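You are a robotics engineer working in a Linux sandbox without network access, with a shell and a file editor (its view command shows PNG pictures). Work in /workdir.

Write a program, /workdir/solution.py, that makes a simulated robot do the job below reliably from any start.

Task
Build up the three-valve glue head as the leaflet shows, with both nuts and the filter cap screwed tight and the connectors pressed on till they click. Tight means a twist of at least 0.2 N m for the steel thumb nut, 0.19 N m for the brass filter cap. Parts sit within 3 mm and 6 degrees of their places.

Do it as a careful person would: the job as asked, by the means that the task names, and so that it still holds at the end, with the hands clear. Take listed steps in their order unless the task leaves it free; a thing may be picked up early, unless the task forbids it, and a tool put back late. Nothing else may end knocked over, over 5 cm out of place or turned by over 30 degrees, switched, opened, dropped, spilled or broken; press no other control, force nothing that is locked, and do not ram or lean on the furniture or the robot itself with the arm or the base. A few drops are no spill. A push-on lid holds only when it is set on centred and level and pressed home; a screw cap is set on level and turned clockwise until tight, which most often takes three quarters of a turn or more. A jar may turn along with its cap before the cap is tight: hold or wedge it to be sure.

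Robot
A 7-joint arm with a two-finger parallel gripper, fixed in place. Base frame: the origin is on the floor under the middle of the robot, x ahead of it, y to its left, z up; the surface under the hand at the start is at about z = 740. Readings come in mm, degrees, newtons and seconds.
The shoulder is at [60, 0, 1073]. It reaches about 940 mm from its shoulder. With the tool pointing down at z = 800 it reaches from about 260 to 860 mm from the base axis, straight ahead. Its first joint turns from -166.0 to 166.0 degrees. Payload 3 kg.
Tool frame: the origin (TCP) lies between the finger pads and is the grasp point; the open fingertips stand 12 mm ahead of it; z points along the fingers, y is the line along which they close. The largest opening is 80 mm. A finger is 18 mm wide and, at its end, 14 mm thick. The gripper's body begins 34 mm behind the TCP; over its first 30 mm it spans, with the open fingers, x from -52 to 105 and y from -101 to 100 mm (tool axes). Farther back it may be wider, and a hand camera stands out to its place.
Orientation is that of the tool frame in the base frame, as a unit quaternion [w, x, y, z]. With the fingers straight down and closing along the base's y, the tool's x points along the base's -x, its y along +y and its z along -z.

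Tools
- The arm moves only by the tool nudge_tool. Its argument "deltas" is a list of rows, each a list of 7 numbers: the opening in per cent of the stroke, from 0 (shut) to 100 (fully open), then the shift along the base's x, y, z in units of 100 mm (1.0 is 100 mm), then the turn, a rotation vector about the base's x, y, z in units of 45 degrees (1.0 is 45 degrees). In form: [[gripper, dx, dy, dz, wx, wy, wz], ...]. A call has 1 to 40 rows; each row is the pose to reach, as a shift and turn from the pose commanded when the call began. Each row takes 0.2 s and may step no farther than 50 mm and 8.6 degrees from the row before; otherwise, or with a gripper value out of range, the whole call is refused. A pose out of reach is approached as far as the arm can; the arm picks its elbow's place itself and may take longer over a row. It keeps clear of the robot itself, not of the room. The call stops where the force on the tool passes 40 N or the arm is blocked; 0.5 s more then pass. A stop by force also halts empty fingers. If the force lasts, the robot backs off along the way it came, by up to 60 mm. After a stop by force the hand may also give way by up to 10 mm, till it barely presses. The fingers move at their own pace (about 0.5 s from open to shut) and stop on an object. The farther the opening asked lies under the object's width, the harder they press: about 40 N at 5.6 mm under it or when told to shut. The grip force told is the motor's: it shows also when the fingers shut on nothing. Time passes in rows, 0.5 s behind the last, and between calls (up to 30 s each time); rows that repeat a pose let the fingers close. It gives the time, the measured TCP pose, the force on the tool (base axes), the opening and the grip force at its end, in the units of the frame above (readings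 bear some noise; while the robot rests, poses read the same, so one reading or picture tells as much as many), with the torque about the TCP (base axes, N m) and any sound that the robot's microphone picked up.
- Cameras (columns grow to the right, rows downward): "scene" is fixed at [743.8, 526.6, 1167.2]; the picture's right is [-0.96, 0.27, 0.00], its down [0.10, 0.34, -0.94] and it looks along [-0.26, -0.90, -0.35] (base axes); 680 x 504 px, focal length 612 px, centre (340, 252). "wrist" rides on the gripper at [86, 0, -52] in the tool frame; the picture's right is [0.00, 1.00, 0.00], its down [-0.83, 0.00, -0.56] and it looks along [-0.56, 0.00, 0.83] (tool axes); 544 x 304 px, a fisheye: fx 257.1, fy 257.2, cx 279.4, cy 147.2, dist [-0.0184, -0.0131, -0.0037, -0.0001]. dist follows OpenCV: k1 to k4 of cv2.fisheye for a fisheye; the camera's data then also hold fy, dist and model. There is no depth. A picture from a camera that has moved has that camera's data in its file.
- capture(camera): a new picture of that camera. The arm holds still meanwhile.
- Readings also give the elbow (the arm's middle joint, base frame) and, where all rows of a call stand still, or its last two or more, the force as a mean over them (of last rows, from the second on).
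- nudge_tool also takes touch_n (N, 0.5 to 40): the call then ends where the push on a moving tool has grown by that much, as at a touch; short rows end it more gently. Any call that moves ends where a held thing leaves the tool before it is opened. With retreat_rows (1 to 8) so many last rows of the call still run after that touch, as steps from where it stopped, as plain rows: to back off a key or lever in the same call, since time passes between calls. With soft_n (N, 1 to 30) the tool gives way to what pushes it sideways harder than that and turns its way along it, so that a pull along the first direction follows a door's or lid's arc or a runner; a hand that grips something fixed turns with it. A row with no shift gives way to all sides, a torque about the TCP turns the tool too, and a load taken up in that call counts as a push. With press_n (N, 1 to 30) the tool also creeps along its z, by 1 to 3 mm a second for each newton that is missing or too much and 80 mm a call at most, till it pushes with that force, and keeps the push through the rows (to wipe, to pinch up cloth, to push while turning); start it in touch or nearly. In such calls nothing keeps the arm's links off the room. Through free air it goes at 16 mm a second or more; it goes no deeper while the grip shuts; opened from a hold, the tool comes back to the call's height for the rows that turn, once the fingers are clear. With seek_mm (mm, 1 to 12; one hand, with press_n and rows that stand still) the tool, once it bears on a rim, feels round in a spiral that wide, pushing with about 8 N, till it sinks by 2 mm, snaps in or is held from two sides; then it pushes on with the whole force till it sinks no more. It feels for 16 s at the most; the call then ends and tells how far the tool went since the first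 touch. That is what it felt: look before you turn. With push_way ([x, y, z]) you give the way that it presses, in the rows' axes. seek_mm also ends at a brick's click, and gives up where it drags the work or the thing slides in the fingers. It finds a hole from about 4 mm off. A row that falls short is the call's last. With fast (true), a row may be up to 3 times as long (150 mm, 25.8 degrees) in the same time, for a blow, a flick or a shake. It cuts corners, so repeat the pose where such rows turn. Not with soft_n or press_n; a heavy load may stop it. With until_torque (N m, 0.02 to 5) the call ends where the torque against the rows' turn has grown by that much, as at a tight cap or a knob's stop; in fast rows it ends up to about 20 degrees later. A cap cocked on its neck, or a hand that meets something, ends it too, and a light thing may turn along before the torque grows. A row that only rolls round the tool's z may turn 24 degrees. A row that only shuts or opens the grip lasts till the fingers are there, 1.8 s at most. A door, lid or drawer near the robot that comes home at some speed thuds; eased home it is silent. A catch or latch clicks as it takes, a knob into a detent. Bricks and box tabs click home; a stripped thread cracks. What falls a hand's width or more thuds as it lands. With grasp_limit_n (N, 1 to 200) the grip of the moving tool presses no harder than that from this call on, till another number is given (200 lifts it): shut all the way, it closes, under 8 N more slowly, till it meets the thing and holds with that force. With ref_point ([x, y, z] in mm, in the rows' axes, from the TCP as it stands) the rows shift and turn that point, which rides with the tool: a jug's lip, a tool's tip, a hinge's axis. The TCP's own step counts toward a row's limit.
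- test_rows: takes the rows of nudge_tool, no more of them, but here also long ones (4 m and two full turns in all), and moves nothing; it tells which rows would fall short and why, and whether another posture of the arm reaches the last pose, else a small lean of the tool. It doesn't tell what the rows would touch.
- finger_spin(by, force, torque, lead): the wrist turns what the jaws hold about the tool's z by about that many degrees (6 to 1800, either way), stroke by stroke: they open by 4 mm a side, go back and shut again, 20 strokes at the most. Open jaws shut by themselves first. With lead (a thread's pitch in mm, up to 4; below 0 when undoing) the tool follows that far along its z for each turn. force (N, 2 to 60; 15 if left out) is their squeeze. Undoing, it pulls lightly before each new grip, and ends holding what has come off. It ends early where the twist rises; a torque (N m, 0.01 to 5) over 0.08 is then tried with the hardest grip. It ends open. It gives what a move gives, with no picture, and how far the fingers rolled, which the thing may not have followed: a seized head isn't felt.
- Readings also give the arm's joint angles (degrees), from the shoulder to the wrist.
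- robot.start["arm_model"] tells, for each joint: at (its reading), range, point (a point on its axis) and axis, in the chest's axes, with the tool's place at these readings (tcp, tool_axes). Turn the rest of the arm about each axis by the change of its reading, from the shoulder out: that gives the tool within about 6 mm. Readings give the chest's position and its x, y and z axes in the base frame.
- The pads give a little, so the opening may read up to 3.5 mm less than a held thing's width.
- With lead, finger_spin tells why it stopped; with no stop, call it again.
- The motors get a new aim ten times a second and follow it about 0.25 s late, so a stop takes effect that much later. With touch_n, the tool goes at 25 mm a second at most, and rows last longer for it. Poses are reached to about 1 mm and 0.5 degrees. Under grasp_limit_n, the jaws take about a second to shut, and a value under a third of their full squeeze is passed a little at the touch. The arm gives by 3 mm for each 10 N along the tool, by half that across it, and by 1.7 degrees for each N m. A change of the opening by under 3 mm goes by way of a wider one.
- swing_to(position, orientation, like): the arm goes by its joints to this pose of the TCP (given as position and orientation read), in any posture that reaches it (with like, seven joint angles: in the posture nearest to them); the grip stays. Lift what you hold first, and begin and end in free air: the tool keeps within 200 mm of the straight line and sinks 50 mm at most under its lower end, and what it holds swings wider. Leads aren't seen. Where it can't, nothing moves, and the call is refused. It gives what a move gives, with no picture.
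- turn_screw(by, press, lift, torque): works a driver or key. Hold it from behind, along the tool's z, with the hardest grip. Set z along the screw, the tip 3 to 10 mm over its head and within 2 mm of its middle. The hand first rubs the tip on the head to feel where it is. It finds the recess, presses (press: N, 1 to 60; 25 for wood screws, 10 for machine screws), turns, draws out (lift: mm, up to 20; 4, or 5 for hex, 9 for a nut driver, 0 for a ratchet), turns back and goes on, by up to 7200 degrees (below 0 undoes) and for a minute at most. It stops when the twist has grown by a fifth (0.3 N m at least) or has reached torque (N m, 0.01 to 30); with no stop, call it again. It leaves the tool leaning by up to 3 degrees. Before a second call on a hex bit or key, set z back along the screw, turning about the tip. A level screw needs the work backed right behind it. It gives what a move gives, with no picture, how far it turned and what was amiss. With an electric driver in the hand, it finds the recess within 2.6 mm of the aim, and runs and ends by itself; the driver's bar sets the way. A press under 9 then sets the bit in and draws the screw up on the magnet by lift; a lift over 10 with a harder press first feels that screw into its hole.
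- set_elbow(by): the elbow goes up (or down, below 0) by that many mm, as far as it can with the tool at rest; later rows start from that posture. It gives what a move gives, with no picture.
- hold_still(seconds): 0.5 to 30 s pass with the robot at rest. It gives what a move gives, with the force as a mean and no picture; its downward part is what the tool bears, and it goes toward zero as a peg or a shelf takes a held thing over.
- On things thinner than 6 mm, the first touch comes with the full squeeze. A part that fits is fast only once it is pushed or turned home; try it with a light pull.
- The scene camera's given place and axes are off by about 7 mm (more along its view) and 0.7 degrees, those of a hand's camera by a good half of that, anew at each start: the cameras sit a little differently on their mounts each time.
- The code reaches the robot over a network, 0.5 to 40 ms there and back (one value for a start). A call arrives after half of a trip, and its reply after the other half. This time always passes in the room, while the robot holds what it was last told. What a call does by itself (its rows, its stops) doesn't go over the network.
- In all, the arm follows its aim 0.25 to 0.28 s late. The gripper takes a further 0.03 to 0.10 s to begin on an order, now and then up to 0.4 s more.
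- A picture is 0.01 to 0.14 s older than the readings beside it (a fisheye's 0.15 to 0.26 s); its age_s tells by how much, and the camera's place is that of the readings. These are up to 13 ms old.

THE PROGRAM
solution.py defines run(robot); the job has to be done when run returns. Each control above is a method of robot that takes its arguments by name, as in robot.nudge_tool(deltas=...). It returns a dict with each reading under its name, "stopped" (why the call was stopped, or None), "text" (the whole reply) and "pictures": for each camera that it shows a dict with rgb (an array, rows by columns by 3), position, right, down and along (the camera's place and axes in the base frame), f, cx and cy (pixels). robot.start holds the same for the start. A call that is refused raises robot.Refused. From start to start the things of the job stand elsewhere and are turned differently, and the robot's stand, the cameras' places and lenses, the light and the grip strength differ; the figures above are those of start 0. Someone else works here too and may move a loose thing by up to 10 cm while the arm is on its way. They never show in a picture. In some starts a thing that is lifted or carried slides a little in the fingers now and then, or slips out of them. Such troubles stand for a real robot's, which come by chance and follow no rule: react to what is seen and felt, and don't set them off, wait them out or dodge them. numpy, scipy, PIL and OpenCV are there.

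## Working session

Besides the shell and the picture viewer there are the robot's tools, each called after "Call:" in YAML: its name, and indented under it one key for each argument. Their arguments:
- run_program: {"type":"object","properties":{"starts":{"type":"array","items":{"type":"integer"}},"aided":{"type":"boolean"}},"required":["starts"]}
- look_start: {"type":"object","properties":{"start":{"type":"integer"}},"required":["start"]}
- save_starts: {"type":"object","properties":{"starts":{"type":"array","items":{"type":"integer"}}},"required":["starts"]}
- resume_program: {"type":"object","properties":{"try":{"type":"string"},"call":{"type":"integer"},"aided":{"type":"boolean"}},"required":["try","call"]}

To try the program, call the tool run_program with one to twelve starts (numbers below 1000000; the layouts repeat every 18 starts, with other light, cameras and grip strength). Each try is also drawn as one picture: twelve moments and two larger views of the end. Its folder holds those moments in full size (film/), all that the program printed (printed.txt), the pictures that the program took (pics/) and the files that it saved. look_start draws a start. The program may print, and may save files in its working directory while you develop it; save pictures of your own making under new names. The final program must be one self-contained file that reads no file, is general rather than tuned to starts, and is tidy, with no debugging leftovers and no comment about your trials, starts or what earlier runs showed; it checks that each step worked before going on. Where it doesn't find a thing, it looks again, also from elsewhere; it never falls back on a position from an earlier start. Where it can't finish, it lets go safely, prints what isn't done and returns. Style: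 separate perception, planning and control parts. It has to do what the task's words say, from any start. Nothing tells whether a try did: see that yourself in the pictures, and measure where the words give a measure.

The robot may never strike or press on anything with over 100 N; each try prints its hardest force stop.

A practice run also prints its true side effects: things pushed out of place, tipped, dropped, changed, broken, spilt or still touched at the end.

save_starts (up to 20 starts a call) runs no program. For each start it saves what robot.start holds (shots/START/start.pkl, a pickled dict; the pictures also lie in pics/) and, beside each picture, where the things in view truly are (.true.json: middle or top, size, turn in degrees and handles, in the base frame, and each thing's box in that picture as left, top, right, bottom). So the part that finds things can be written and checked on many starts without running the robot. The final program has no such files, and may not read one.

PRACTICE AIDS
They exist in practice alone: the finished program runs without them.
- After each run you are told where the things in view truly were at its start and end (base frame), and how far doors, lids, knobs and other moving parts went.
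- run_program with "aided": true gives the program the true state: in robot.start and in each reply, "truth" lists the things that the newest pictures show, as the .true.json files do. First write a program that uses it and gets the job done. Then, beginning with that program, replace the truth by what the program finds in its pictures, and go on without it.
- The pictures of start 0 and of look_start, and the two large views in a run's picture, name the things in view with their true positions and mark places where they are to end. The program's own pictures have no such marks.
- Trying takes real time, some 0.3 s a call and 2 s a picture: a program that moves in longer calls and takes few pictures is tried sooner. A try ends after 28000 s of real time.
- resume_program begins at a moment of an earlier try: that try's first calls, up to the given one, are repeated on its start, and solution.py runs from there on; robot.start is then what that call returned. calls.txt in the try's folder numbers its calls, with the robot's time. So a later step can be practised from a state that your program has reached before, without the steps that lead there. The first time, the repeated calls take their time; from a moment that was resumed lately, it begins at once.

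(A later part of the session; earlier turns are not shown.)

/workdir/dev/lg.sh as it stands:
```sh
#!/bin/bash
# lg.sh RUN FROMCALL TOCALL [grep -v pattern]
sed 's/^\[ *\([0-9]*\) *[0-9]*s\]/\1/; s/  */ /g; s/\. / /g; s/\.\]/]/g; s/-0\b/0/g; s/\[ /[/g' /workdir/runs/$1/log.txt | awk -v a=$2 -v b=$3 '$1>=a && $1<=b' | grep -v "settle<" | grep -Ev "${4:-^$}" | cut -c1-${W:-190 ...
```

View /workdir/view/m.png

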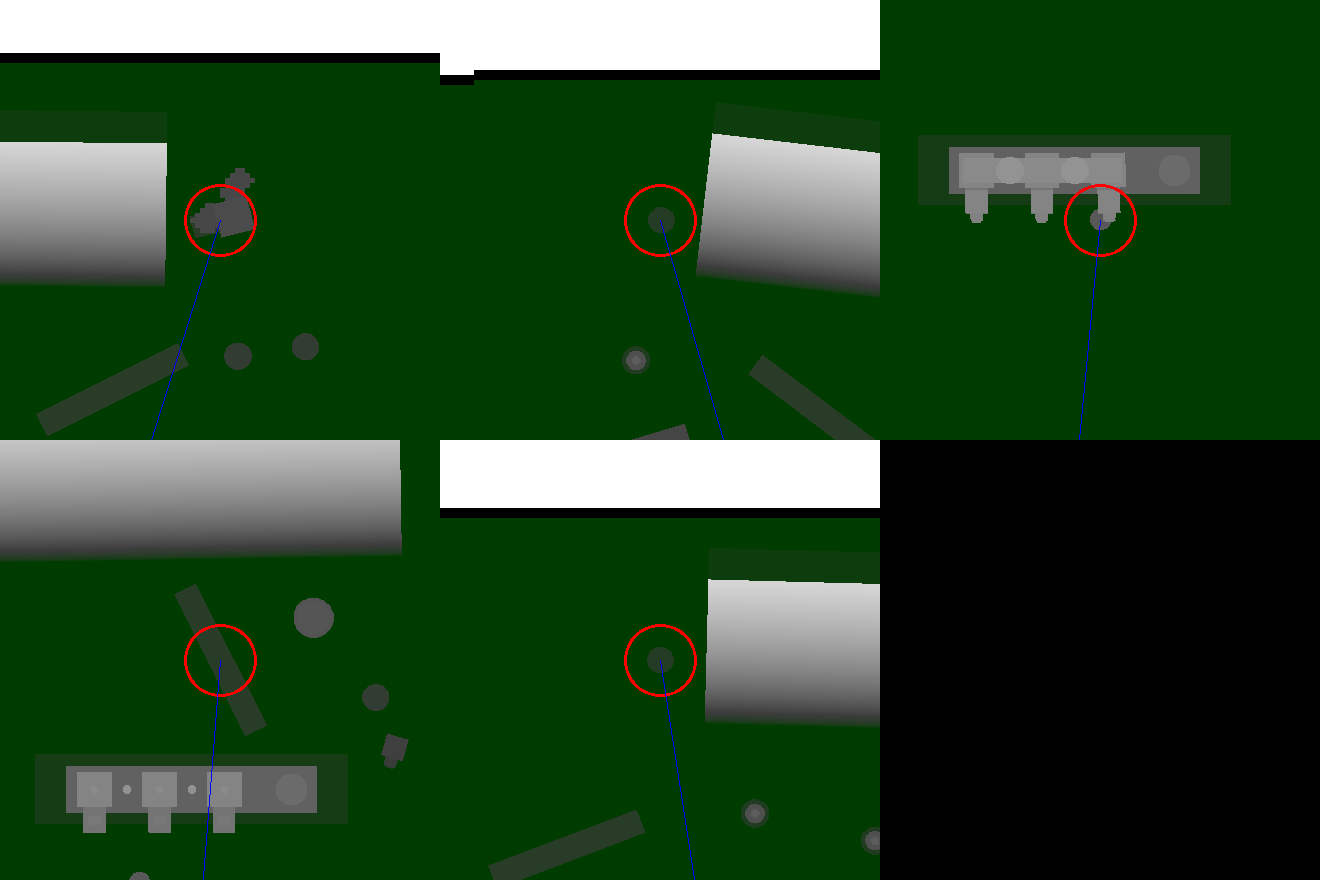

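```bash
cd /workdir/dev; grep -n "CHECKPOINT cap 0" ../runs/028_start7/log.txt | head -3; W=230 ./lg.sh 028_start7 985 1200 "view v|confirm review|follow<view|CHECKPOINT" | head -70
```

```text
923:[ 853 1497s] CHECKPOINT cap 0
939:[ 867 1508s] CHECKPOINT cap 0
972:[ 901 1537s] CHECKPOINT cap 0
985 move<approach<set_down n3 p[460.9 -30.1 26 ] q3 -4 q7 -124 F[-1 0 -1] Tz 0.00 w 39.6 g 22 t 1433 {'touch_n': 8} 
987 unload<let_go<set_down n3 p[460.3 -29.9 26.3] q3 -4 q7 -124 F[0 0 -2] Tz 0.02 w 39.6 g 21 t 1436 
988 open<let_go<set_down n2 p[460.3 -29.9 26.4] q3 -4 q7 -124 F[0 0 0] Tz 0.03 w 56.2 g 0 t 1437 
989 move<rise<let_go<set_down n5 p[459.7 -29 76.1] q3 -6 q7 -119 F[0 0 0] Tz 0.02 w 56.2 g 0 t 1438 
993 raise_elbow<view<circle<exam n0 p[457.4 -72.8 174.5] q3 -4 q7 -34 F[0 0 -1] Tz 0.06 w 9.6 g 0 t 1442 {'by': 200} out of reach, approached as far as the arm can: row 1
999 candidates cap [('0.45', array([463., -44., 20]), 90)]
999 PLAN cap at [463 -44 20] tilt 90: roll -66 lean 30 cant 0 op 56 c 19 -> roll -43 lean 55 cant 0 op 56 c 248 TABLE
1001 follow<travel<take n15 p[470.5 -57.4 79 ] q3 23 q7 -109 F[0 0 0] Tz 0.00 w 9.6 g 0 t 1455 
1002 follow<travel<take n3 p[471.8 -59.1 75 ] q3 23 q7 -111 F[0 0 0] Tz 0.01 w 9.6 g 0 t 1456 
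1003 open<take n2 p[471.8 -59.1 75 ] q3 23 q7 -111 F[0 0 0] Tz 0.01 w 55.6 g 0 t 1457 
1004 confirm take cap [464 -44 20] True 0.46(0.38) 
1005 approach<take n6 p[471.2 -58.2 29.8] q3 24 q7 -113 F[-1 -1 1] Tz 0.05 w 55.6 g 0 t 1460 {'touch_n': 8} 
1006 move<approach<take n3 p[471.5 -58.4 23.9] q3 24 q7 -114 F[1 -1 0] Tz 0.01 w 55.6 g 0 t 1461 {'touch_n': 8} 
1007 squeeze<take n2 p[471.4 -58.7 23.9] q3 24 q7 -114 F[-1 0 0] Tz 0.02 w 39.6 g 21 t 1463 {'grasp_limit_n': 35.0} 
1008 move<rise<lift n3 p[471 -58.5 34 ] q3 24 q7 -113 F[0 0 -2] Tz 0.01 w 39.6 g 20 t 1464 {'touch_n': 15} 
1010 follow<travel<set_down n18 p[380.2 -23.9 101.3] q3 -12 q7 -30 F[0 0 -1] Tz 0.00 w 39.6 g 21 t 1468 
1011 follow<travel<set_down n5 p[380.3 -24.9 70.6] q3 -12 q7 -29 F[0 0 -2] Tz 0.01 w 39.6 g 21 t 1470 
1012 approach<set_down n4 p[380.6 -26.2 45.5] q3 -12 q7 -28 F[-1 0 -2] Tz 0.03 w 39.6 g 21 t 1472 {'touch_n': 8} 
1013 move<approach<set_down n3 p[379.4 -24.3 40.7] q3 -12 q7 -28 F[0 0 -1] Tz 0.01 w 39.6 g 20 t 1473 {'touch_n': 8} 
1015 unload<let_go<set_down n3 p[380.2 -25.5 40.3] q3 -12 q7 -28 F[0 0 -2] Tz 0.00 w 39.6 g 21 t 1475 
1016 open<let_go<set_down n2 p[380.2 -25.5 40.3] q3 -12 q7 -28 F[0 0 -1] Tz 0.02 w 55.3 g 0 t 1476 
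1017 move<rise<let_go<set_down n5 p[379.8 -26.3 91.2] q3 -12 q7 -30 F[0 0 0] Tz 0.05 w 55.3 g 0 t 1478 
1026 candidates cap [('0.78', array([380., -26., 22]), 180), ('0.58', array([380., -26., 22]), 0)]
1026 PLAN cap at [380 -26 22] tilt 180: roll -43 lean 50 cant 0 op 56 c 38 -> roll -66 lean 30 cant 0 op 56 c 399 TABLE
1028 follow<travel<take n18 p[377.5 -21.3 75.7] q3 -18 q7 -32 F[0 0 0] Tz 0.03 w 9.5 g 0 t 1494 
1029 follow<travel<take n3 p[379.4 -22 65.6] q3 -18 q7 -31 F[0 0 0] Tz 0.00 w 9.5 g 0 t 1495 
1030 open<take n2 p[379.5 -22 65.6] q3 -18 q7 -31 F[0 0 0] Tz 0.01 w 56.5 g 0 t 1496 
1031 confirm take cap [380 -27 22] True 1.09(0.88) 
1032 approach<take n6 p[377.5 -23 21 ] q3 -17 q7 -30 F[0 0 0] Tz 0.02 w 56.5 g 0 t 1499 {'touch_n': 8} 
1033 move<approach<take n3 p[378.5 -22 16.2] q3 -17 q7 -30 F[-1 0 0] Tz 0.02 w 56.5 g 0 t 1500 {'touch_n': 8} 
1034 squeeze<take n2 p[378.3 -21.7 16.5] q3 -17 q7 -30 F[0 0 0] Tz 0.01 w 39.7 g 22 t 1502 {'grasp_limit_n': 35.0} 
1035 move<rise<lift n3 p[379.7 -21.3 26.4] q3 -17 q7 -30 F[-1 -1 -2] Tz 0.01 w 39.7 g 21 t 1503 {'touch_n': 15} 
1037 follow<travel<set_down n22 p[328.7 24.4 56.5] q3 20 q7 -113 F[0 0 -2] Tz 0.03 w 39.7 g 21 t 1508 
1038 approach<set_down n4 p[330.4 24.7 32.2] q3 21 q7 -115 F[0 -1 -1] Tz 0.01 w 39.7 g 21 t 1510 {'touch_n': 8} 
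1039 move<approach<set_down n3 p[330.6 25.7 26.6] q3 21 q7 -115 F[0 0 0] Tz 0.02 w 39.7 g 21 t 1511 {'touch_n': 8} stopped in row 3: force changed by as much as was asked
1040 unload<approach<set_down n3 p[330.6 25.8 26.6] q3 21 q7 -115 F[0 0 0] Tz 0.00 w 39.7 g 21 t 1512 
1041 open<let_go<set_down n2 p[330.6 25.8 26.6] q3 21 q7 -115 F[0 0 0] Tz 0.00 w 55.6 g 0 t 1513 
1042 move<rise<let_go<set_down n5 p[329.5 25.8 76.9] q3 20 q7 -111 F[0 0 0] Tz 0.00 w 55.6 g 0 t 1515 
1051 candidates cap [('0.45', array([340., 18., 20]), 90)]
1060 candidates cap [('0.67', array([340., 19., 20]), 90)]
1060 PLAN cap at [340 19 20] tilt 90: roll -65 lean 55 cant 0 op 56 c 34 -> roll -69 lean 35 cant 0 op 56 c 222 TABLE
1062 follow<travel<take n11 p[325.8 31.9 82 ] q3 -12 q7 -38 F[0 0 0] Tz 0.01 w 9.3 g 0 t 1540 
1063 follow<travel<take n3 p[327.2 31.4 73.3] q3 -12 q7 -38 F[0 0 0] Tz 0.00 w 9.3 g 0 t 1541 
1064 open<take n2 p[327.2 31.4 73.3] q3 -12 q7 -38 F[0 0 0] Tz 0.03 w 56.3 g 0 t 1542 
1065 confirm take cap [340 18 20] True 0.62(0.51) 
1066 approach<take n6 p[329.1 29.6 26.9] q3 -12 q7 -37 F[-1 1 0] Tz 0.00 w 56.3 g 0 t 1545 {'touch_n': 8} 
1067 move<approach<take n3 p[327.4 32.7 22.2] q3 -12 q7 -37 F[-1 0 1] Tz 0.04 w 56.3 g 0 t 1546 {'touch_n': 8} 
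1069 squeeze<take n2 p[327.2 31.3 23.2] q3 -12 q7 -36 F[0 0 0] Tz 0.01 w 39.7 g 21 t 1548 {'grasp_limit_n': 35.0} 
1070 move<rise<lift n3 p[327 31.1 32.8] q3 -12 q7 -37 F[0 1 -2] Tz 0.02 w 39.7 g 22 t 1550 {'touch_n': 15} 
1072 follow<travel<set_down n23 p[355.2 5.1 71 ] q3 32 q7 -115 F[0 0 -2] Tz 0.00 w 39.7 g 21 t 1555 
1073 approach<set_down n4 p[354.9 4.9 44.6] q3 31 q7 -117 F[1 0 -1] Tz 0.02 w 39.7 g 21 t 1557 {'touch_n': 8} 
1074 move<approach<set_down n3 p[354.5 5.4 41.4] q3 32 q7 -118 F[-1 0 -1] Tz 0.02 w 39.7 g 21 t 1558 {'touch_n': 8} 
1076 unload<let_go<set_down n3 p[355 4.7 40 ] q3 31 q7 -118 F[0 0 -2] Tz 0.02 w 39.7 g 21 t 1560 
1077 open<let_go<set_down n2 p[355 4.7 40.1] q3 31 q7 -118 F[0 0 0] Tz 0.01 w 55.7 g 0 t 1561 
1078 move<rise<let_go<set_down n5 p[355.2 5.3 89.5] q3 32 q7 -114 F[0 -1 0] Tz 0.00 w 55.7 g 0 t 1562 
1079 raise_elbow<view<circle<exam n0 p[355.5 5.1 89.2] q3 23 q7 -119 F[0 0 0] Tz 0.00 w 55.7 g 0 t 1564 {'by': 200} out of reach, approached as far as the arm can: row 1
1088 candidates cap [('0.79', array([353., 7., 22]), 0), ('0.38', array([353., 7., 22]), 180)]
1088 PLAN cap at [353 7 22] tilt 0: roll -44 lean 0 cant 0 op 56 c 0 -> roll -147 lean 0 cant 0 op 48 c 2 seat
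1090 follow<travel<take n17 p[353.7 7.3 90.3] q3 -6 q7 -48 F[0 0 0] Tz 0.01 w 9.5 g 0 t 1578 
1091 open<take n2 p[353.7 7.3 90.2] q3 -6 q7 -48 F[0 0 0] Tz 0.01 w 56.1 g 0 t 1580 
1092 confirm take cap [353 7 22] True 0.63(0.51) 
1093 approach<take n6 p[353 7 45.7] q3 -5 q7 -48 F[0 0 0] Tz 0.02 w 56.1 g 0 t 1582 {'touch_n': 8} 
1094 move<approach<take n3 p[352.7 5.6 41 ] q3 -5 q7 -48 F[0 1 0] Tz 0.02 w 56.1 g 0 t 1584 {'touch_n': 8} 
1097 squeeze<take n2 p[352.4 6.9 41.3] q3 -5 q7 -49 F[0 0 0] Tz 0.05 w 39.9 g 21 t 1587 {'grasp_limit_n': 35.0} 
1098 move<rise<lift n3 p[352.6 7.4 51.1] q3 -5 q7 -48 F[1 0 -2] Tz 0.01 w 39.9 g 21 t 1588 {'touch_n': 15} 
1100 follow<travel<seat n26 p[302.4 5.8 102 ] q3 0 q7 -67 F[0 1 -1] Tz 0.00 w 0.0 g 15 t 1591 stopped in row 10: the held thing left the tool
1100 TROUBLE cap 0 the part slipped out of the fingers
1101 unload<withdraw n3 p[303.3 5.5 102 ] q3 0 q7 -67 F[0 0 0] Tz 0.00 w 0.0 g 15 t 1592 
1102 open<withdraw n2 p[303.3 5.4 102 ] q3 0 q7 -67 F[0 0 0] Tz 0.00 w 8.1 g 0 t 1593 
1103 move<rise<withdraw n7 p[302.8 5.7 190.8] q3 0 q7 -67 F[0 0 0] Tz 0.00 w 8.1 g 0 t 1595 
```

```bash
cd /workdir/dev; grep -n "CHECKPOINT connector 2" ../runs/028_start30/log.txt | head -1; W=210 ./lg.sh 028_start30 700 820 "view v|confirm review|follow<view|CHECKPOINT|unload<" | head -64
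```

```text
781:[ 727 1173s] CHECKPOINT connector 2
700 insert<seat n2 p[-64.7 -29.5 100.2] q3 -25 q7 2 F[0 0 11] Tz 0.02 w 21.2 g 34 t 982 {'press_n': 30, 'seek_mm': 3} the tool went since the first touch: [0.4, 0.1, -4.6] / heard: snap / stopped in row 2: it s
703 open<let_go<seat n2 p[-64.7 -29.5 101.3] q3 -25 q7 2 F[-1 0 -1] Tz 0.01 w 29.3 g 0 t 986 
704 move<rise<let_go<seat n5 p[-65.8 -30.7 152 ] q3 -28 q7 6 F[0 0 -1] Tz 0.00 w 29.3 g 0 t 987 
705 refit on_seat<inspect<seat connector share 0.68 [0 0.1 1.4 3 0.8 0 ] truth-seen [0.6 0.6 0.8] tilt 0 dyaw -1
705 PLAN connector at [413 37 12] tilt 0: roll -132 lean 0 cant 0 op 37 c 3 -> roll 7 lean 0 cant 0 op 29 c 8 seat
706 raise_elbow<travel<take n0 p[-65.7 -30.6 151.9] q3 -28 q7 6 F[0 0 0] Tz 0.01 w 29.3 g 0 t 989 {'by': 200} out of reach, approached as far as the arm can: row 1
708 follow<travel<take n17 p[406.5 37.2 67.3] q3 -12 q7 -139 F[0 0 0] Tz 0.00 w 29.3 g 0 t 994 
709 open<take n2 p[406.5 37.2 67.3] q3 -12 q7 -139 F[0 0 0] Tz 0.00 w 37.2 g 0 t 995 
710 confirm take connector [413 38 12] True 0.55(0.50) 0.23(0.39) 0.31(0.44) 0.24(0.39) (no truth near)
711 approach<take n6 p[409.6 37.6 26.5] q3 -12 q7 -141 F[0 0 0] Tz 0.02 w 37.2 g 0 t 997 {'touch_n': 8} 
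712 move<approach<take n4 p[408 36.2 20.3] q3 -12 q7 -141 F[0 0 0] Tz 0.00 w 37.2 g 0 t 999 {'touch_n': 8} 
713 squeeze<take n2 p[408 36.2 20.2] q3 -12 q7 -141 F[0 0 0] Tz 0.02 w 21.5 g 33 t 1000 {'grasp_limit_n': 35.0} 
714 move<rise<lift n3 p[408.1 36.3 29.6] q3 -12 q7 -141 F[1 -1 0] Tz 0.01 w 21.5 g 34 t 1001 {'touch_n': 15} 
716 follow<travel<seat n25 p[-1 -30.3 159.7] q3 -30 q7 0 F[0 0 0] Tz 0.02 w 21.5 g 34 t 1007 
717 follow<travel<seat n5 p[3.4 -31.6 124.2] q3 -30 q7 -4 F[0 0 0] Tz 0.00 w 21.5 g 34 t 1008 
718 slide connector None (no truth near)
718 refit locate_coil<seat coil share 0.72 [0.8 0.2 0.1 0 0 0.6] truth-seen [0.3 0.2 0 ] tilt 0 dyaw 0
719 move<insert<seat n5 p[-1.1 -32.3 109.6] q3 -29 q7 -5 F[0 1 1] Tz 0.01 w 21.5 g 34 t 1011 {'touch_n': 8} 
721 move<insert<seat n6 p[0.9 -30.6 107.2] q3 -29 q7 -5 F[-2 0 1] Tz 0.00 w 21.5 g 34 t 1013 {'touch_n': 3} stopped in row 4: force changed by as much as was asked
722 insert<seat n2 p[0.8 -31 99.7] q3 -28 q7 -6 F[-3 2 11] Tz 0.01 w 21.5 g 34 t 1016 {'press_n': 30, 'seek_mm': 3} the tool went since the first touch: [0.1, 0.0, -5.1] / heard: snap / stopped in row 2: it san
725 open<let_go<seat n2 p[0.8 -31 99.8] q3 -28 q7 -7 F[0 0 0] Tz 0.01 w 29.2 g 0 t 1020 
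726 move<rise<let_go<seat n5 p[2.1 -30.4 150.6] q3 -32 q7 -2 F[0 -1 0] Tz 0.00 w 29.2 g 0 t 1022 
727 refit on_seat<inspect<seat connector share 0.67 [0 0.3 0.3 1.6 0.4 0.3] (no truth near)
727 PLAN connector at [394 188 12] tilt 0: roll 28 lean 10 cant 0 op 37 c 13 -> roll -48 lean 10 cant 0 op 37 c 206 TABLE
728 raise_elbow<travel<take n0 p[2.1 -30.4 150.5] q3 -32 q7 -2 F[0 -1 1] Tz 0.01 w 29.2 g 0 t 1023 {'by': 200} out of reach, approached as far as the arm can: row 1
730 follow<travel<take n16 p[397.4 190.4 75.3] q3 -32 q7 19 F[0 0 0] Tz 0.04 w 29.2 g 0 t 1027 
731 follow<travel<take n3 p[397.1 190.1 69.2] q3 -32 q7 19 F[0 0 0] Tz 0.02 w 29.2 g 0 t 1028 
732 open<take n2 p[397 190.2 69.2] q3 -32 q7 19 F[0 0 0] Tz 0.03 w 37.3 g 0 t 1030 
733 confirm take connector [395 190 12] True 0.68(0.57) 0.27(0.39) 0.46(0.53) 0.27(0.39) truth-seen [0.3 0.3 0.2] tilt 0 dyaw 1
734 approach<take n6 p[397.6 192.8 24.6] q3 -31 q7 22 F[0 0 0] Tz 0.01 w 37.3 g 0 t 1032 {'touch_n': 8} 
735 move<approach<take n3 p[397.8 192.1 19.5] q3 -31 q7 22 F[0 -1 0] Tz 0.01 w 37.3 g 0 t 1033 {'touch_n': 8} 
736 squeeze<take n2 p[397.7 192.2 19.5] q3 -31 q7 22 F[0 0 0] Tz 0.04 w 21.5 g 34 t 1034 {'grasp_limit_n': 35.0} 
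737 move<rise<lift n3 p[396.7 191.7 30 ] q3 -31 q7 22 F[0 0 0] Tz 0.02 w 21.5 g 34 t 1036 {'touch_n': 15} 
739 follow<travel<set_down n21 p[401.5 -34.8 48.3] q3 -13 q7 -76 F[0 0 0] Tz 0.01 w 20.6 g 34 t 1041 
740 approach<set_down n4 p[398.8 -35.5 32.6] q3 -12 q7 -77 F[-1 2 1] Tz 0.03 w 20.6 g 34 t 1042 {'touch_n': 8} stopped in row 3: force changed by as much as was asked
741 TROUBLE connector 2 something is in the way where it was to be put down
743 follow<travel<set_down n14 p[450.1 -84.5 49.6] q3 -16 q7 -71 F[0 0 -1] Tz 0.01 w 20.6 g 34 t 1047 
744 approach<set_down n4 p[450 -85 32.5] q3 -14 q7 -71 F[0 1 1] Tz 0.02 w 20.6 g 34 t 1048 {'touch_n': 8} stopped in row 3: force changed by as much as was asked
745 TROUBLE connector 2 something is in the way where it was to be put down
747 follow<travel<set_down n13 p[450.7 -84.7 49.9] q3 -13 q7 -83 F[0 0 0] Tz 0.04 w 20.6 g 34 t 1053 
748 approach<set_down n4 p[449.1 -85.5 32.4] q3 -12 q7 -85 F[0 0 1] Tz 0.03 w 20.6 g 34 t 1055 {'touch_n': 8} stopped in row 3: force changed by as much as was asked
749 TROUBLE connector 2 something is in the way where it was to be put down
751 follow<travel<set_down n14 p[380.4 -80.1 48.7] q3 -9 q7 -92 F[0 0 0] Tz 0.00 w 20.6 g 34 t 1059 
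752 approach<set_down n4 p[379.1 -79.9 32 ] q3 -7 q7 -93 F[0 0 0] Tz 0.02 w 20.6 g 34 t 1061 {'touch_n': 8} stopped in row 3: force changed by as much as was asked
753 TROUBLE connector 2 something is in the way where it was to be put down
755 follow<travel<set_down n13 p[381.3 -79.7 49.7] q3 -10 q7 -80 F[0 0 0] Tz 0.01 w 0.0 g 24 t 1066 stopped in row 13: the held thing left the tool
755 TROUBLE connector 2 the part slipped out of the fingers
756 open<withdraw n2 p[381.3 -79.6 49.7] q3 -10 q7 -80 F[0 0 0] Tz 0.01 w 7.7 g 0 t 1067 
757 move<rise<withdraw n11 p[382.2 -79.7 190.6] q3 -20 q7 -66 F[0 0 1] Tz 0.01 w 7.7 g 0 t 1070 
766 candidates connector [('0.54', array([393., -76., 11]), 90), ('0.45', array([394., -77., 11]), 90), ('0.35', array([394., -76., 12]), 180), ('0.35', array([394., -76., 12]), 180)]
766 PLAN connector at [393 -76 11] tilt 90: roll 71 lean 50 cant 0 op 47 c 66 -> roll -69 lean 30 cant 0 op 47 c 249 TABLE
768 follow<travel<take n21 p[405.1 -70.9 97.9] q3 -20 q7 -36 F[-1 1 0] Tz 0.02 w 9.6 g 0 t 1091 
769 follow<travel<take n11 p[399.4 -77.4 77.2] q3 -23 q7 27 F[0 0 0] Tz 0.04 w 9.6 g 0 t 1093 
770 follow<travel<take n3 p[398.9 -78.3 64.5] q3 -23 q7 27 F[0 0 0] Tz 0.02 w 9.6 g 0 t 1094 
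771 open<take n2 p[398.9 -78.3 64.5] q3 -23 q7 27 F[0 0 0] Tz 0.03 w 46.8 g 0 t 1096 
772 confirm take connector [393 -77 11] True 0.64(0.65) truth-seen [0.5 0.4 0.2] tilt 90 dyaw -47
773 approach<take n6 p[400.6 -78.4 21.1] q3 -21 q7 24 F[1 0 0] Tz 0.02 w 46.8 g 0 t 1098 {'touch_n': 8} 
774 move<approach<take n3 p[399.9 -77.4 16.2] q3 -21 q7 25 F[0 0 0] Tz 0.03 w 46.8 g 0 t 1099 {'touch_n': 8} 
778 squeeze<take n2 p[400.2 -78.5 15.7] q3 -21 q7 25 F[0 0 0] Tz 0.00 w 31.6 g 34 t 1104 {'grasp_limit_n': 35.0} 
779 move<rise<lift n3 p[400.1 -78.2 25.2] q3 -22 q7 25 F[1 0 0] Tz 0.01 w 31.6 g 34 t 1105 {'touch_n': 15} 
781 follow<travel<set_down n30 p[416.5 -78.5 97.8] q3 -21 q7 -14 F[-1 -1 0] Tz 0.01 w 0.0 g 25 t 1108 stopped in row 12: the held thing left the tool
781 TROUBLE connector 2 the part slipped out of the fingers
783 open<withdraw n2 p[416.7 -78.6 97.2] q3 -21 q7 -14 F[0 0 0] Tz 0.03 w 8.3 g 0 t 1110 
784 move<rise<withdraw n8 p[416.4 -79.6 190.2] q3 -24 q7 -7 F[0 0 0] Tz 0.02 w 8.3 g 0 t 1112 
```

```bash
cd /workdir/dev; wc -l p*.py; cat p1_core.py p2_kit.py
```

```text
   243 p1_core.py
   152 p2_kit.py
   264 p3_view.py
   125 p3b_find.py
   281 p4_bench.py
   190 p5_plan.py
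   240 p5b_grasp.py
   140 p6_arm.py
   501 p7_job.py
  2136 total
"""Builds the three-valve glue head of the leaflet.

Lengths are in mm, angles in degrees, forces in N; poses are 4x4 matrices in the base frame.
The parts of this file: geometry, the models of the kit, perception, planning, control, the job.
"""
import copy
import functools
import itertools

import cv2
import numpy as np
from scipy import ndimage
from scipy.spatial.transform import Rotation

# ----------------------------------------------------------------------------------------------
# Geometry
# ----------------------------------------------------------------------------------------------

X, Y, Z = np.eye(3)


def unit(v):
    v = np.asarray(v, float)
    return v / (np.linalg.norm(v, axis=-1, keepdims=True) + 1e-12)


def shift(x=0.0, y=0.0, z=0.0):
    pose = np.eye(4)
    pose[:3, 3] = x, y, z
    return pose


def turn(axis, degrees):
    pose = np.eye(4)
    pose[:3, :3] = cv2.Rodrigues(np.radians(np.asarray(axis, float) * degrees))[0]
    return pose


def inverse(pose):
    out = np.eye(4)
    out[:3, :3] = pose[:3, :3].T
    out[:3, 3] = -pose[:3, 3] @ pose[:3, :3]
    return out


def apply(pose, points):
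    return np.asarray(points, float) @ pose[:3, :3].T + pose[:3, 3]


def nudged(pose, twist):
    """The pose after a shift and a turn (six numbers) in its own axes."""
    return pose @ shift(*twist[:3]) @ turn(twist[3:], 1.0)


def twist_of(pose):
    return np.r_[pose[:3, 3], Rotation.from_matrix(pose[:3, :3]).as_rotvec(degrees=True)]


def gap(a, b):
    """Shift and rotation vector, in base axes, that lead from pose a to pose b."""
    spin = Rotation.from_matrix(b[:3, :3] @ a[:3, :3].T).as_rotvec(degrees=True)
    return b[:3, 3] - a[:3, 3], spin


def between(a, b, share):
    move, spin = gap(a, b)
    pose = turn(spin, share) @ a
    pose[:3, 3] = a[:3, 3] + move * share
    return pose


def yaw_of(pose):
    return bearing(pose[:3, 0])


def bearing(point):
    return float(np.degrees(np.arctan2(point[1], point[0])))


def tilt_of(pose):
    return angle_between(pose[:3, 2], Z)


def angle_between(a, b):
    return float(np.degrees(np.arccos(np.clip(unit(a) @ unit(b), -1, 1))))


def wrap(degrees, period=360.0):
    return (degrees + period / 2) % period - period / 2


def lattice(*axes):
    """All combinations of the values along each axis, one point to a row."""
    return np.stack(np.meshgrid(*axes, indexing='ij'), -1).reshape(-1, len(axes)).astype(float)


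def distance(a, b):
    return float(np.linalg.norm(a[:3, 3] - b[:3, 3]))


class Solid:
    """A convex body: its bounding planes, its corners and sample points on its edges.

    An edge sample is a row of point, tangent and the normals of the two faces that meet there.
    """
    SIDES = 12

    def __init__(self, frame, planes=(), corners=(), edges=(), mantle=None):
        self.planes = np.reshape(planes, (-1, 4)) @ (inverse(frame) * np.outer((1, 1, 1, -1), (1, 1, 1, -1)))
        self.corners = apply(frame, np.reshape(corners, (-1, 3)))
        self.edges = np.concatenate([np.zeros((0, 4, 3)), *edges]) @ frame[:3, :3].T
        self.edges[:, 0] += frame[:3, 3]
        self.mantle = mantle and (frame, *mantle)


def box(x0, x1, y0, y1, z0, z1, step=3.0, edges='all', frame=np.eye(4)):
    low, high = np.array([x0, y0, z0], float), np.array([x1, y1, z1], float)
    planes = np.array([[*a, h] for a, h in zip(np.eye(3), high)]
                      + [[*-a, -l] for a, l in zip(np.eye(3), low)])
    samples = []
    for along in range(3):
        a, b = [k for k in range(3) if k != along]
        count = max(2, int((high[along] - low[along]) / step))
        for sa, sb in itertools.product((-1, 1), repeat=2):
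            if edges == 'none' or (edges == 'top' and (b, sb) != (2, 1)):
                continue
            rows = np.zeros((count, 4, 3))
            rows[:, 0, along] = np.linspace(low[along], high[along], count + 2)[1:-1]
            rows[:, 0, a] = high[a] if sa > 0 else low[a]
            rows[:, 0, b] = high[b] if sb > 0 else low[b]
            rows[:, 1, along], rows[:, 2, a], rows[:, 3, b] = 1, sa, sb
            samples.append(rows)
    corners = np.array(list(itertools.product((x0, x1), (y0, y1), (z0, z1))), float)
    return Solid(frame, np.resize(planes, (Solid.SIDES + 2, 4)), corners, samples)


def spokes(count):
    angles = (np.arange(count) + 0.5) * 2 * np.pi / count
    return np.stack([np.cos(angles), np.sin(angles), 0 * angles], 1)


def circle_samples(radius, z, face, wall):
    out = spokes(int(np.clip(2.2 * radius, 10, 36)))
    flat = face * Z + 0 * out
    return np.stack([radius * out + z * Z, np.cross(Z, out), flat, out if wall else flat], 1)


def rod(radius, z0, z1, frame=np.eye(4), rims=(True, True), sides=True):
    """A cylinder along the z of its frame; rims and sides tell which outlines show in pictures."""
    offsets = np.r_[np.full(Solid.SIDES, radius * np.cos(np.pi / Solid.SIDES)), z1, -z0]
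    planes = np.c_[np.vstack([spokes(Solid.SIDES), Z, -Z]), offsets]
    corners = np.vstack([radius * spokes(16) + z * Z for z in (z0, z1)])
    samples = [circle_samples(radius, z, face, True) for z, face, shown in zip((z0, z1), (-1, 1), rims) if shown]
    return Solid(frame, planes, corners, samples, (radius, z0, z1) if sides else None)


def rim(radius, z, frame=np.eye(4), face=1):
    """The edge of a hole or a spot on a flat face."""
    return Solid(frame, edges=[circle_samples(radius, z, face, False)])


class Shape:
    """A rigid thing made of convex solids."""

    def __init__(self, *solids):
        self.solids = [s for s in solids if len(s.planes)]
        self.planes = np.array([s.planes for s in self.solids])
        self.corners = np.vstack([s.corners for s in self.solids])
        self.edges = np.concatenate([s.edges for s in solids])
        self.mantles = [s.mantle for s in solids if s.mantle]
        ends = np.cumsum([len(s.corners) for s in self.solids])
        self.spans = [slice(a, b) for a, b in zip([0, *ends], ends)]
        self.middle = (self.corners.min(0) + self.corners.max(0)) / 2
        self.sizes = np.sort(np.ptp(self.corners, axis=0))
        self.area = self.sizes[0] * self.sizes[1]
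        self.radius = np.linalg.norm(self.corners - self.middle, axis=1).max()

    def outline(self, eye):
        """Points and tangents of the edges that face the eye, in the shape's own frame."""
        facing = np.einsum('nkj,nj->nk', self.edges[:, 2:], unit(eye - self.edges[:, 0])).max(1) > 0.02
        points, tangents = [self.edges[facing, 0]], [self.edges[facing, 1]]
        for frame, radius, z0, z1 in self.mantles:
            level = apply(inverse(frame), eye) * (1, 1, 0)
            near = radius / (np.linalg.norm(level) + 1e-9)
            if near < 0.8:
                heights = np.linspace(z0, z1, max(2, int((z1 - z0) / 2.5)) + 2)[1:-1, None] * Z
                for side in (-1, 1):
                    foot = near * unit(level) + side * np.sqrt(1 - near ** 2) * np.cross(Z, unit(level))
                    points.append(apply(frame, radius * foot + heights))
                    tangents.append(np.tile(frame[:3, 2], (len(heights), 1)))
        return np.vstack(points), np.vstack(tangents)

    def hides(self, eye, points, margin=-0.25):
        """Which points lie behind this shape (grown by margin), all in the shape's own frame."""
        sight = eye - points
        length = np.linalg.norm(sight, axis=1)
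        sight = sight / length[:, None]
        along = ((self.middle - points) * sight).sum(1)
        aside = np.linalg.norm(self.middle - points - along[:, None] * sight, axis=1)
        near = np.flatnonzero((aside < self.radius + abs(margin)) & (along > -self.radius))
        hidden = np.zeros(len(points), bool)
        if len(near):
            normals = self.planes[..., :3].reshape(-1, 3).T
            slack = self.planes[..., 3].ravel() + margin - points[near] @ normals
            rate = sight[near] @ normals + 1e-9
            size = (len(near), *self.planes.shape[:2])
            cross = (slack / rate).reshape(size)
            leaving = (rate > 0).reshape(size)
            enter = np.where(leaving, 0, cross).max(2).clip(0)
            leave = np.minimum(np.where(leaving, cross, np.inf).min(2), length[near, None])
            hidden[near] = (leave > enter + 0.05).any(1)
        return hidden

    def clearance(self, points):
        """About how far the points (own frame) are from the shape; below 0 inside it."""
        heights = np.einsum('nj,skj->nsk', points, self.planes[..., :3]) - self.planes[..., 3]
        return heights.max(2).min(1)


class Body:
    """A shape at a pose."""

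    def __init__(self, kind, pose, shape=None):
        self.kind = kind
        self.pose = pose
        self.shape = shape or SHAPES[kind]

    @property
    def place(self):
        return self.pose[:3, 3]

    @property
    def middle(self):
        return apply(self.pose, self.shape.middle)

    @property
    def points(self):
        return apply(self.pose, np.vstack([self.shape.corners, self.shape.edges[:, 0]]))

    def hides(self, eye, points, margin=-0.25):
        back = inverse(self.pose)
        return self.shape.hides(apply(back, eye), apply(back, points), margin)


# ----------------------------------------------------------------------------------------------
# The kit and the hand
#
# A part's frame has its origin in the middle of its foot, with z up as it is fitted. The manifold's
# origin is on the table under valve 2, with x toward the filter port and y away from its front.
# ----------------------------------------------------------------------------------------------

TABLE = 740.0
VALVES = (-65.0, 0.0, 65.0)
STUDS = (-32.5, 32.5)
PORT = 132.0
DECK = 56.0
RACK_SLOTS = [shift(x, 0, 4) for x in (-45, 0, 45)]
SOCKET = shift(0, -31, 10)
GLAND = shift(z=13.9) @ turn(X, 90)
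THREAD_LEAD = 1.5
FINGER = 14.5
LEAFLET_HALF_WIDTH, LEAFLET_LEAN = 213.3, turn(X, -27.7)

SHAPES = {
    'manifold': Shape(
        box(-93, 157, -23, 23, 32, 56.3, edges='top'), box(-93, 157, -20, 20, 0, 32, edges='none'),
        box(-124, 188, -34.5, 34.5, 0, 3, step=6),
        *[rod(3.9, 56, 126.3, shift(x), rims=(False, True)) for x in STUDS],
        *[rod(6.3, 56, 68, shift(x)) for x in VALVES], *[rim(3.5, 68, shift(x)) for x in VALVES],
        rod(15.6, 56, 68, shift(PORT)), rim(11.4, 68, shift(PORT))),
    'deck': Shape(box(-93, 157, -23, 23, 0, 0.3)),
    'leaflet': Shape(box(-LEAFLET_HALF_WIDTH, LEAFLET_HALF_WIDTH, 0, 2, 0, 305, step=10, frame=LEAFLET_LEAN),
                     box(-LEAFLET_HALF_WIDTH, LEAFLET_HALF_WIDTH, 2, 175, 0, 1, edges='none')),
    'rack': Shape(box(-69.2, 69.2, -18, 18, 0, 28.6)),
    'seal': Shape(rod(12.9, 0, 8), rim(7.9, 8), rim(7.9, 0, face=-1)),
    'plunger': Shape(rod(6, 24.5, 49, rims=(True, False)), rod(4.45, 49, 50.3, rims=(False, True), sides=False),
                     rod(6, 31.6, 42.5, sides=False), rod(2, 6, 24.5, rims=(False, False)),
                     rod(0.8, 0, 6, rims=(False, False), sides=False)),
    'tube': Shape(rod(13.9, 0, 6.1), rod(9.4, 6, 37.8), rod(4, 37.8, 48.4, rims=(True, False)),
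                  rod(2.2, 48.4, 51.2, rims=(False, True), sides=False)),
    'coil': Shape(box(-16.8, 16.8, -16.8, 16.8, 0, 34.1), rim(10.1, 34.1), box(-10.8, 10.8, -42.7, -16.8, 0, 9.9),
                  box(-6.1, 6.1, -34.7, -27.3, 9.9, 15.8, step=2)),
    'bar': Shape(box(-78.9, 78.9, -11.9, 11.9, 0, 9.8), *[rim(5.1, 9.8, shift(x)) for x in VALVES],
                 *[rim(4.7, 9.8, shift(x)) for x in STUDS]),
    'nut': Shape(rod(13.4, 6.1, 15.6), rim(4.3, 15.6), rod(7.6, 0, 6.1, rims=(True, False))),
    'connector': Shape(box(-10.8, 10.8, -10.7, 10.7, 1, 23.5), box(-10, 10, -10, 10, 0, 1, edges='none'), rim(2.5, 25),
                       rod(6.2, 10.7, 16.5, GLAND), rod(5.7, 16.5, 19.3, GLAND, rims=(False, False)),
                       rod(4.1, 19.3, 20.7, GLAND, rims=(False, True), sides=False)),
    'filter': Shape(rod(10.4, 0, 46.2), rim(7.9, 46.2)),
    'cap': Shape(rod(19.9, 0, 39.8), rod(16.6, 39.8, 43, rims=(False, True), sides=False)),
}

# The colour that fills a thing's silhouette, and the colour that is not to be seen right round it.
COLOURS = {'deck': ('white', 'white'), 'rack': ('white', 'white'),
           'seal': ('blue', 'blue'), 'bar': ('red', 'red'), 'tube': ('brass', 'brass'), 'cap': ('brass', 'brass'),
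           'coil': ('thing', 'grey'), 'connector': ('grey', 'grey'), 'nut': ('grey', 'grey'),
           'filter': ('steel', 'grey'), 'plunger': ('steel', 'grey')}

# Marks that tell which way round a thing stands: the connector's gland and the coil's contact, as colour and spots.
MARKS = {'connector': ('dark', apply(GLAND, np.vstack([r * spokes(8) + z * Z
                                                       for r, z in ((2.5, 20.8), (5.8, 18), (6.3, 14))]))),
         'coil': ('brass', lattice((-4, -2, 0, 2, 4), (-33, -31, -29), [16]))}

# After how many degrees about its z a thing is the same again; 0 for round things.
PERIODS = {'deck': 180, 'rack': 180, 'bar': 180, 'coil': 360, 'connector': 360}


class Grip:
    """Where the pads may bite: a point of the part, the hand's turn about its z, the width there, and a cost."""

    def __init__(self, point, yaw, width, cost=0.0):
        self.frame, self.width, self.cost = shift(*point) @ turn(Z, yaw), width, cost


class Part:
    """How a kind of part is fitted and handled.

    seats: its places on the manifold. mouth: how far over its seat it first meets what guides it.
    lies: turns into its other rests. thread: how far over its seat it comes to rest before it is turned.
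    """

    def __init__(self, name, seats, mouth, grips, lies=(), squeeze=35.0, thread=0.0):
        self.name, self.seats, self.mouth, self.grips = name, seats, mouth, grips
        self.lies, self.squeeze, self.thread = list(lies), squeeze, thread


ON_SIDES = [turn(Y, 90), turn(Y, -90), turn(X, -90)]
UPSIDE_DOWN = turn(Y, 180)

# In the order of the leaflet.
PARTS = {
    'seal': Part('seal', [shift(x, 0, DECK) for x in VALVES], 12, [Grip((0, 0, 7), 0, 25.8)], [turn(Y, 90)]),
    'plunger': Part('plunger needle', [shift(x, 0, 46) for x in VALVES], 22, [Grip((0, 0, 38), 0, 12), Grip((0, 0, 45), 0, 12, 25)],
                    [turn(Y, 90)]),
    'tube': Part('core tube', [shift(x, 0, 64) for x in VALVES], 32, [Grip((0, 0, 27), 0, 18.8), Grip((0, 0, 34), 0, 18.8, 25)],
                 [turn(Y, 96.5)]),
    'coil': Part('valve coil', [shift(x, 0, 70) for x in VALVES], 34,
                 [*[Grip((0, 0, 26), yaw, 33.6) for yaw in (0, 180)],
                  *[Grip((0, 0, 22), yaw, 33.6) for yaw in (90, 270)]], [*ON_SIDES, UPSIDE_DOWN]),
    'bar': Part('clamp bar', [shift(0, 0, 104)], 22,
                [Grip((x, 0, 7.5), 0, 23.8, abs(x)) for x in (0, -16, 16, -50, 50, -68, 68)]),
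    'nut': Part('thumb nut', [shift(x, 0, 114) for x in STUDS], 12, [Grip((0, 0, 11.5), 0, 26.4)],
                [UPSIDE_DOWN, turn(Y, 90), turn(Y, 50)], thread=7.3),
    'connector': Part('connector', [shift(x, 0, 70) @ SOCKET for x in VALVES], 8,
                      [Grip((0, 0, 14), 90, 21.4), Grip((0, 0, 14), 270, 21.4, 15),
                       *[Grip((0, -4.9, 14), yaw, 31.2, 30) for yaw in (0, 180)]], [*ON_SIDES, UPSIDE_DOWN]),
    'filter': Part('filter screen', [shift(PORT, 0, 44)], 24, [Grip((0, 0, 34), 0, 21.2), Grip((0, 0, 42), 0, 21.2, 25)],
                   [turn(Y, 90)], squeeze=20.0),
    'cap': Part('filter cap', [shift(PORT, 0, DECK)], 12, [Grip((0, 0, 35), 0, 39.8)], [turn(Y, 90), UPSIDE_DOWN],
                thread=5.0),
}
STEPS = [(kind, index) for kind, part in PARTS.items() for index in range(len(part.seats))]


def name_of(kind, index):
    return PARTS[kind].name + f' {index + 1}' * (len(PARTS[kind].seats) > 1)


class Rest:
    """A way for a thing to lie on a level: its turn from upright, its middle's height and the yaws to try."""

    def __init__(self, kind, spin=np.eye(4)):
        shape = SHAPES[kind]
        self.turn = spin
        self.height = -apply(spin, shape.corners - shape.middle)[:, 2].min()
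        period = PERIODS.get(kind, 0) if abs(spin[2, 2]) > 0.99 else 360
        step = min(12.0, np.degrees(0.25 * shape.sizes[1] / shape.radius))
        self.yaws = np.linspace(0, period, int(period / step) + 1, endpoint=False)


def hand_shape(width):
    """The fingers and the underside of the gripper, a little too large, as they hide things."""
    solids = [box(-24, 24, -102, 102, -100, -32, edges='none')]
    for side in (1, -1):
        solids.append(box(-10.5, 10.5, *sorted([side * (width / 2 - 1.5), side * (width / 2 + 16)]), -14, 13.5,
                          edges='none'))
        solids.append(box(-12, 12, *sorted([side * width / 2, side * (width / 2 + 28)]), -40, -10, edges='none'))
    return Shape(*solids)


def skin(x0, x1, y0, y1, z0, z1, pitch):
    """Points on the faces of a box."""
    low, high = np.array([x0, y0, z0]), np.array([x1, y1, z1])
    points = lattice(*[np.linspace(a, b, int(abs(b - a) / pitch) + 2) for a, b in zip(low, high)])
    return points[((points == low) | (points == high)).any(1)]


@functools.lru_cache(64)
def hand_points(width):
    """Points all over the hand in the tool frame: fingers, body, the box on its back, the camera and its arm."""
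    finger = np.vstack([skin(-9, 9, 0, FINGER, -6, 12, 4), skin(-10, 10, 0, 21, -11, -6, 5),
                        skin(-10.5, 10.5, 0, 26.5, -34, -11, 6)]) + width / 2 * Y
    return np.vstack([finger, finger * (1, -1, 1), skin(-18.5, 18.5, -102, 102, -62, -31, 7),
                      skin(-32, 32, -102, 102, -105, -64, 12), skin(-53, -28, -16, 16, -80, -41, 6),
                      skin(76, 113, -14, 14, -90, -44, 8), skin(31, 76, -8, 8, -105, -62, 10)])
```

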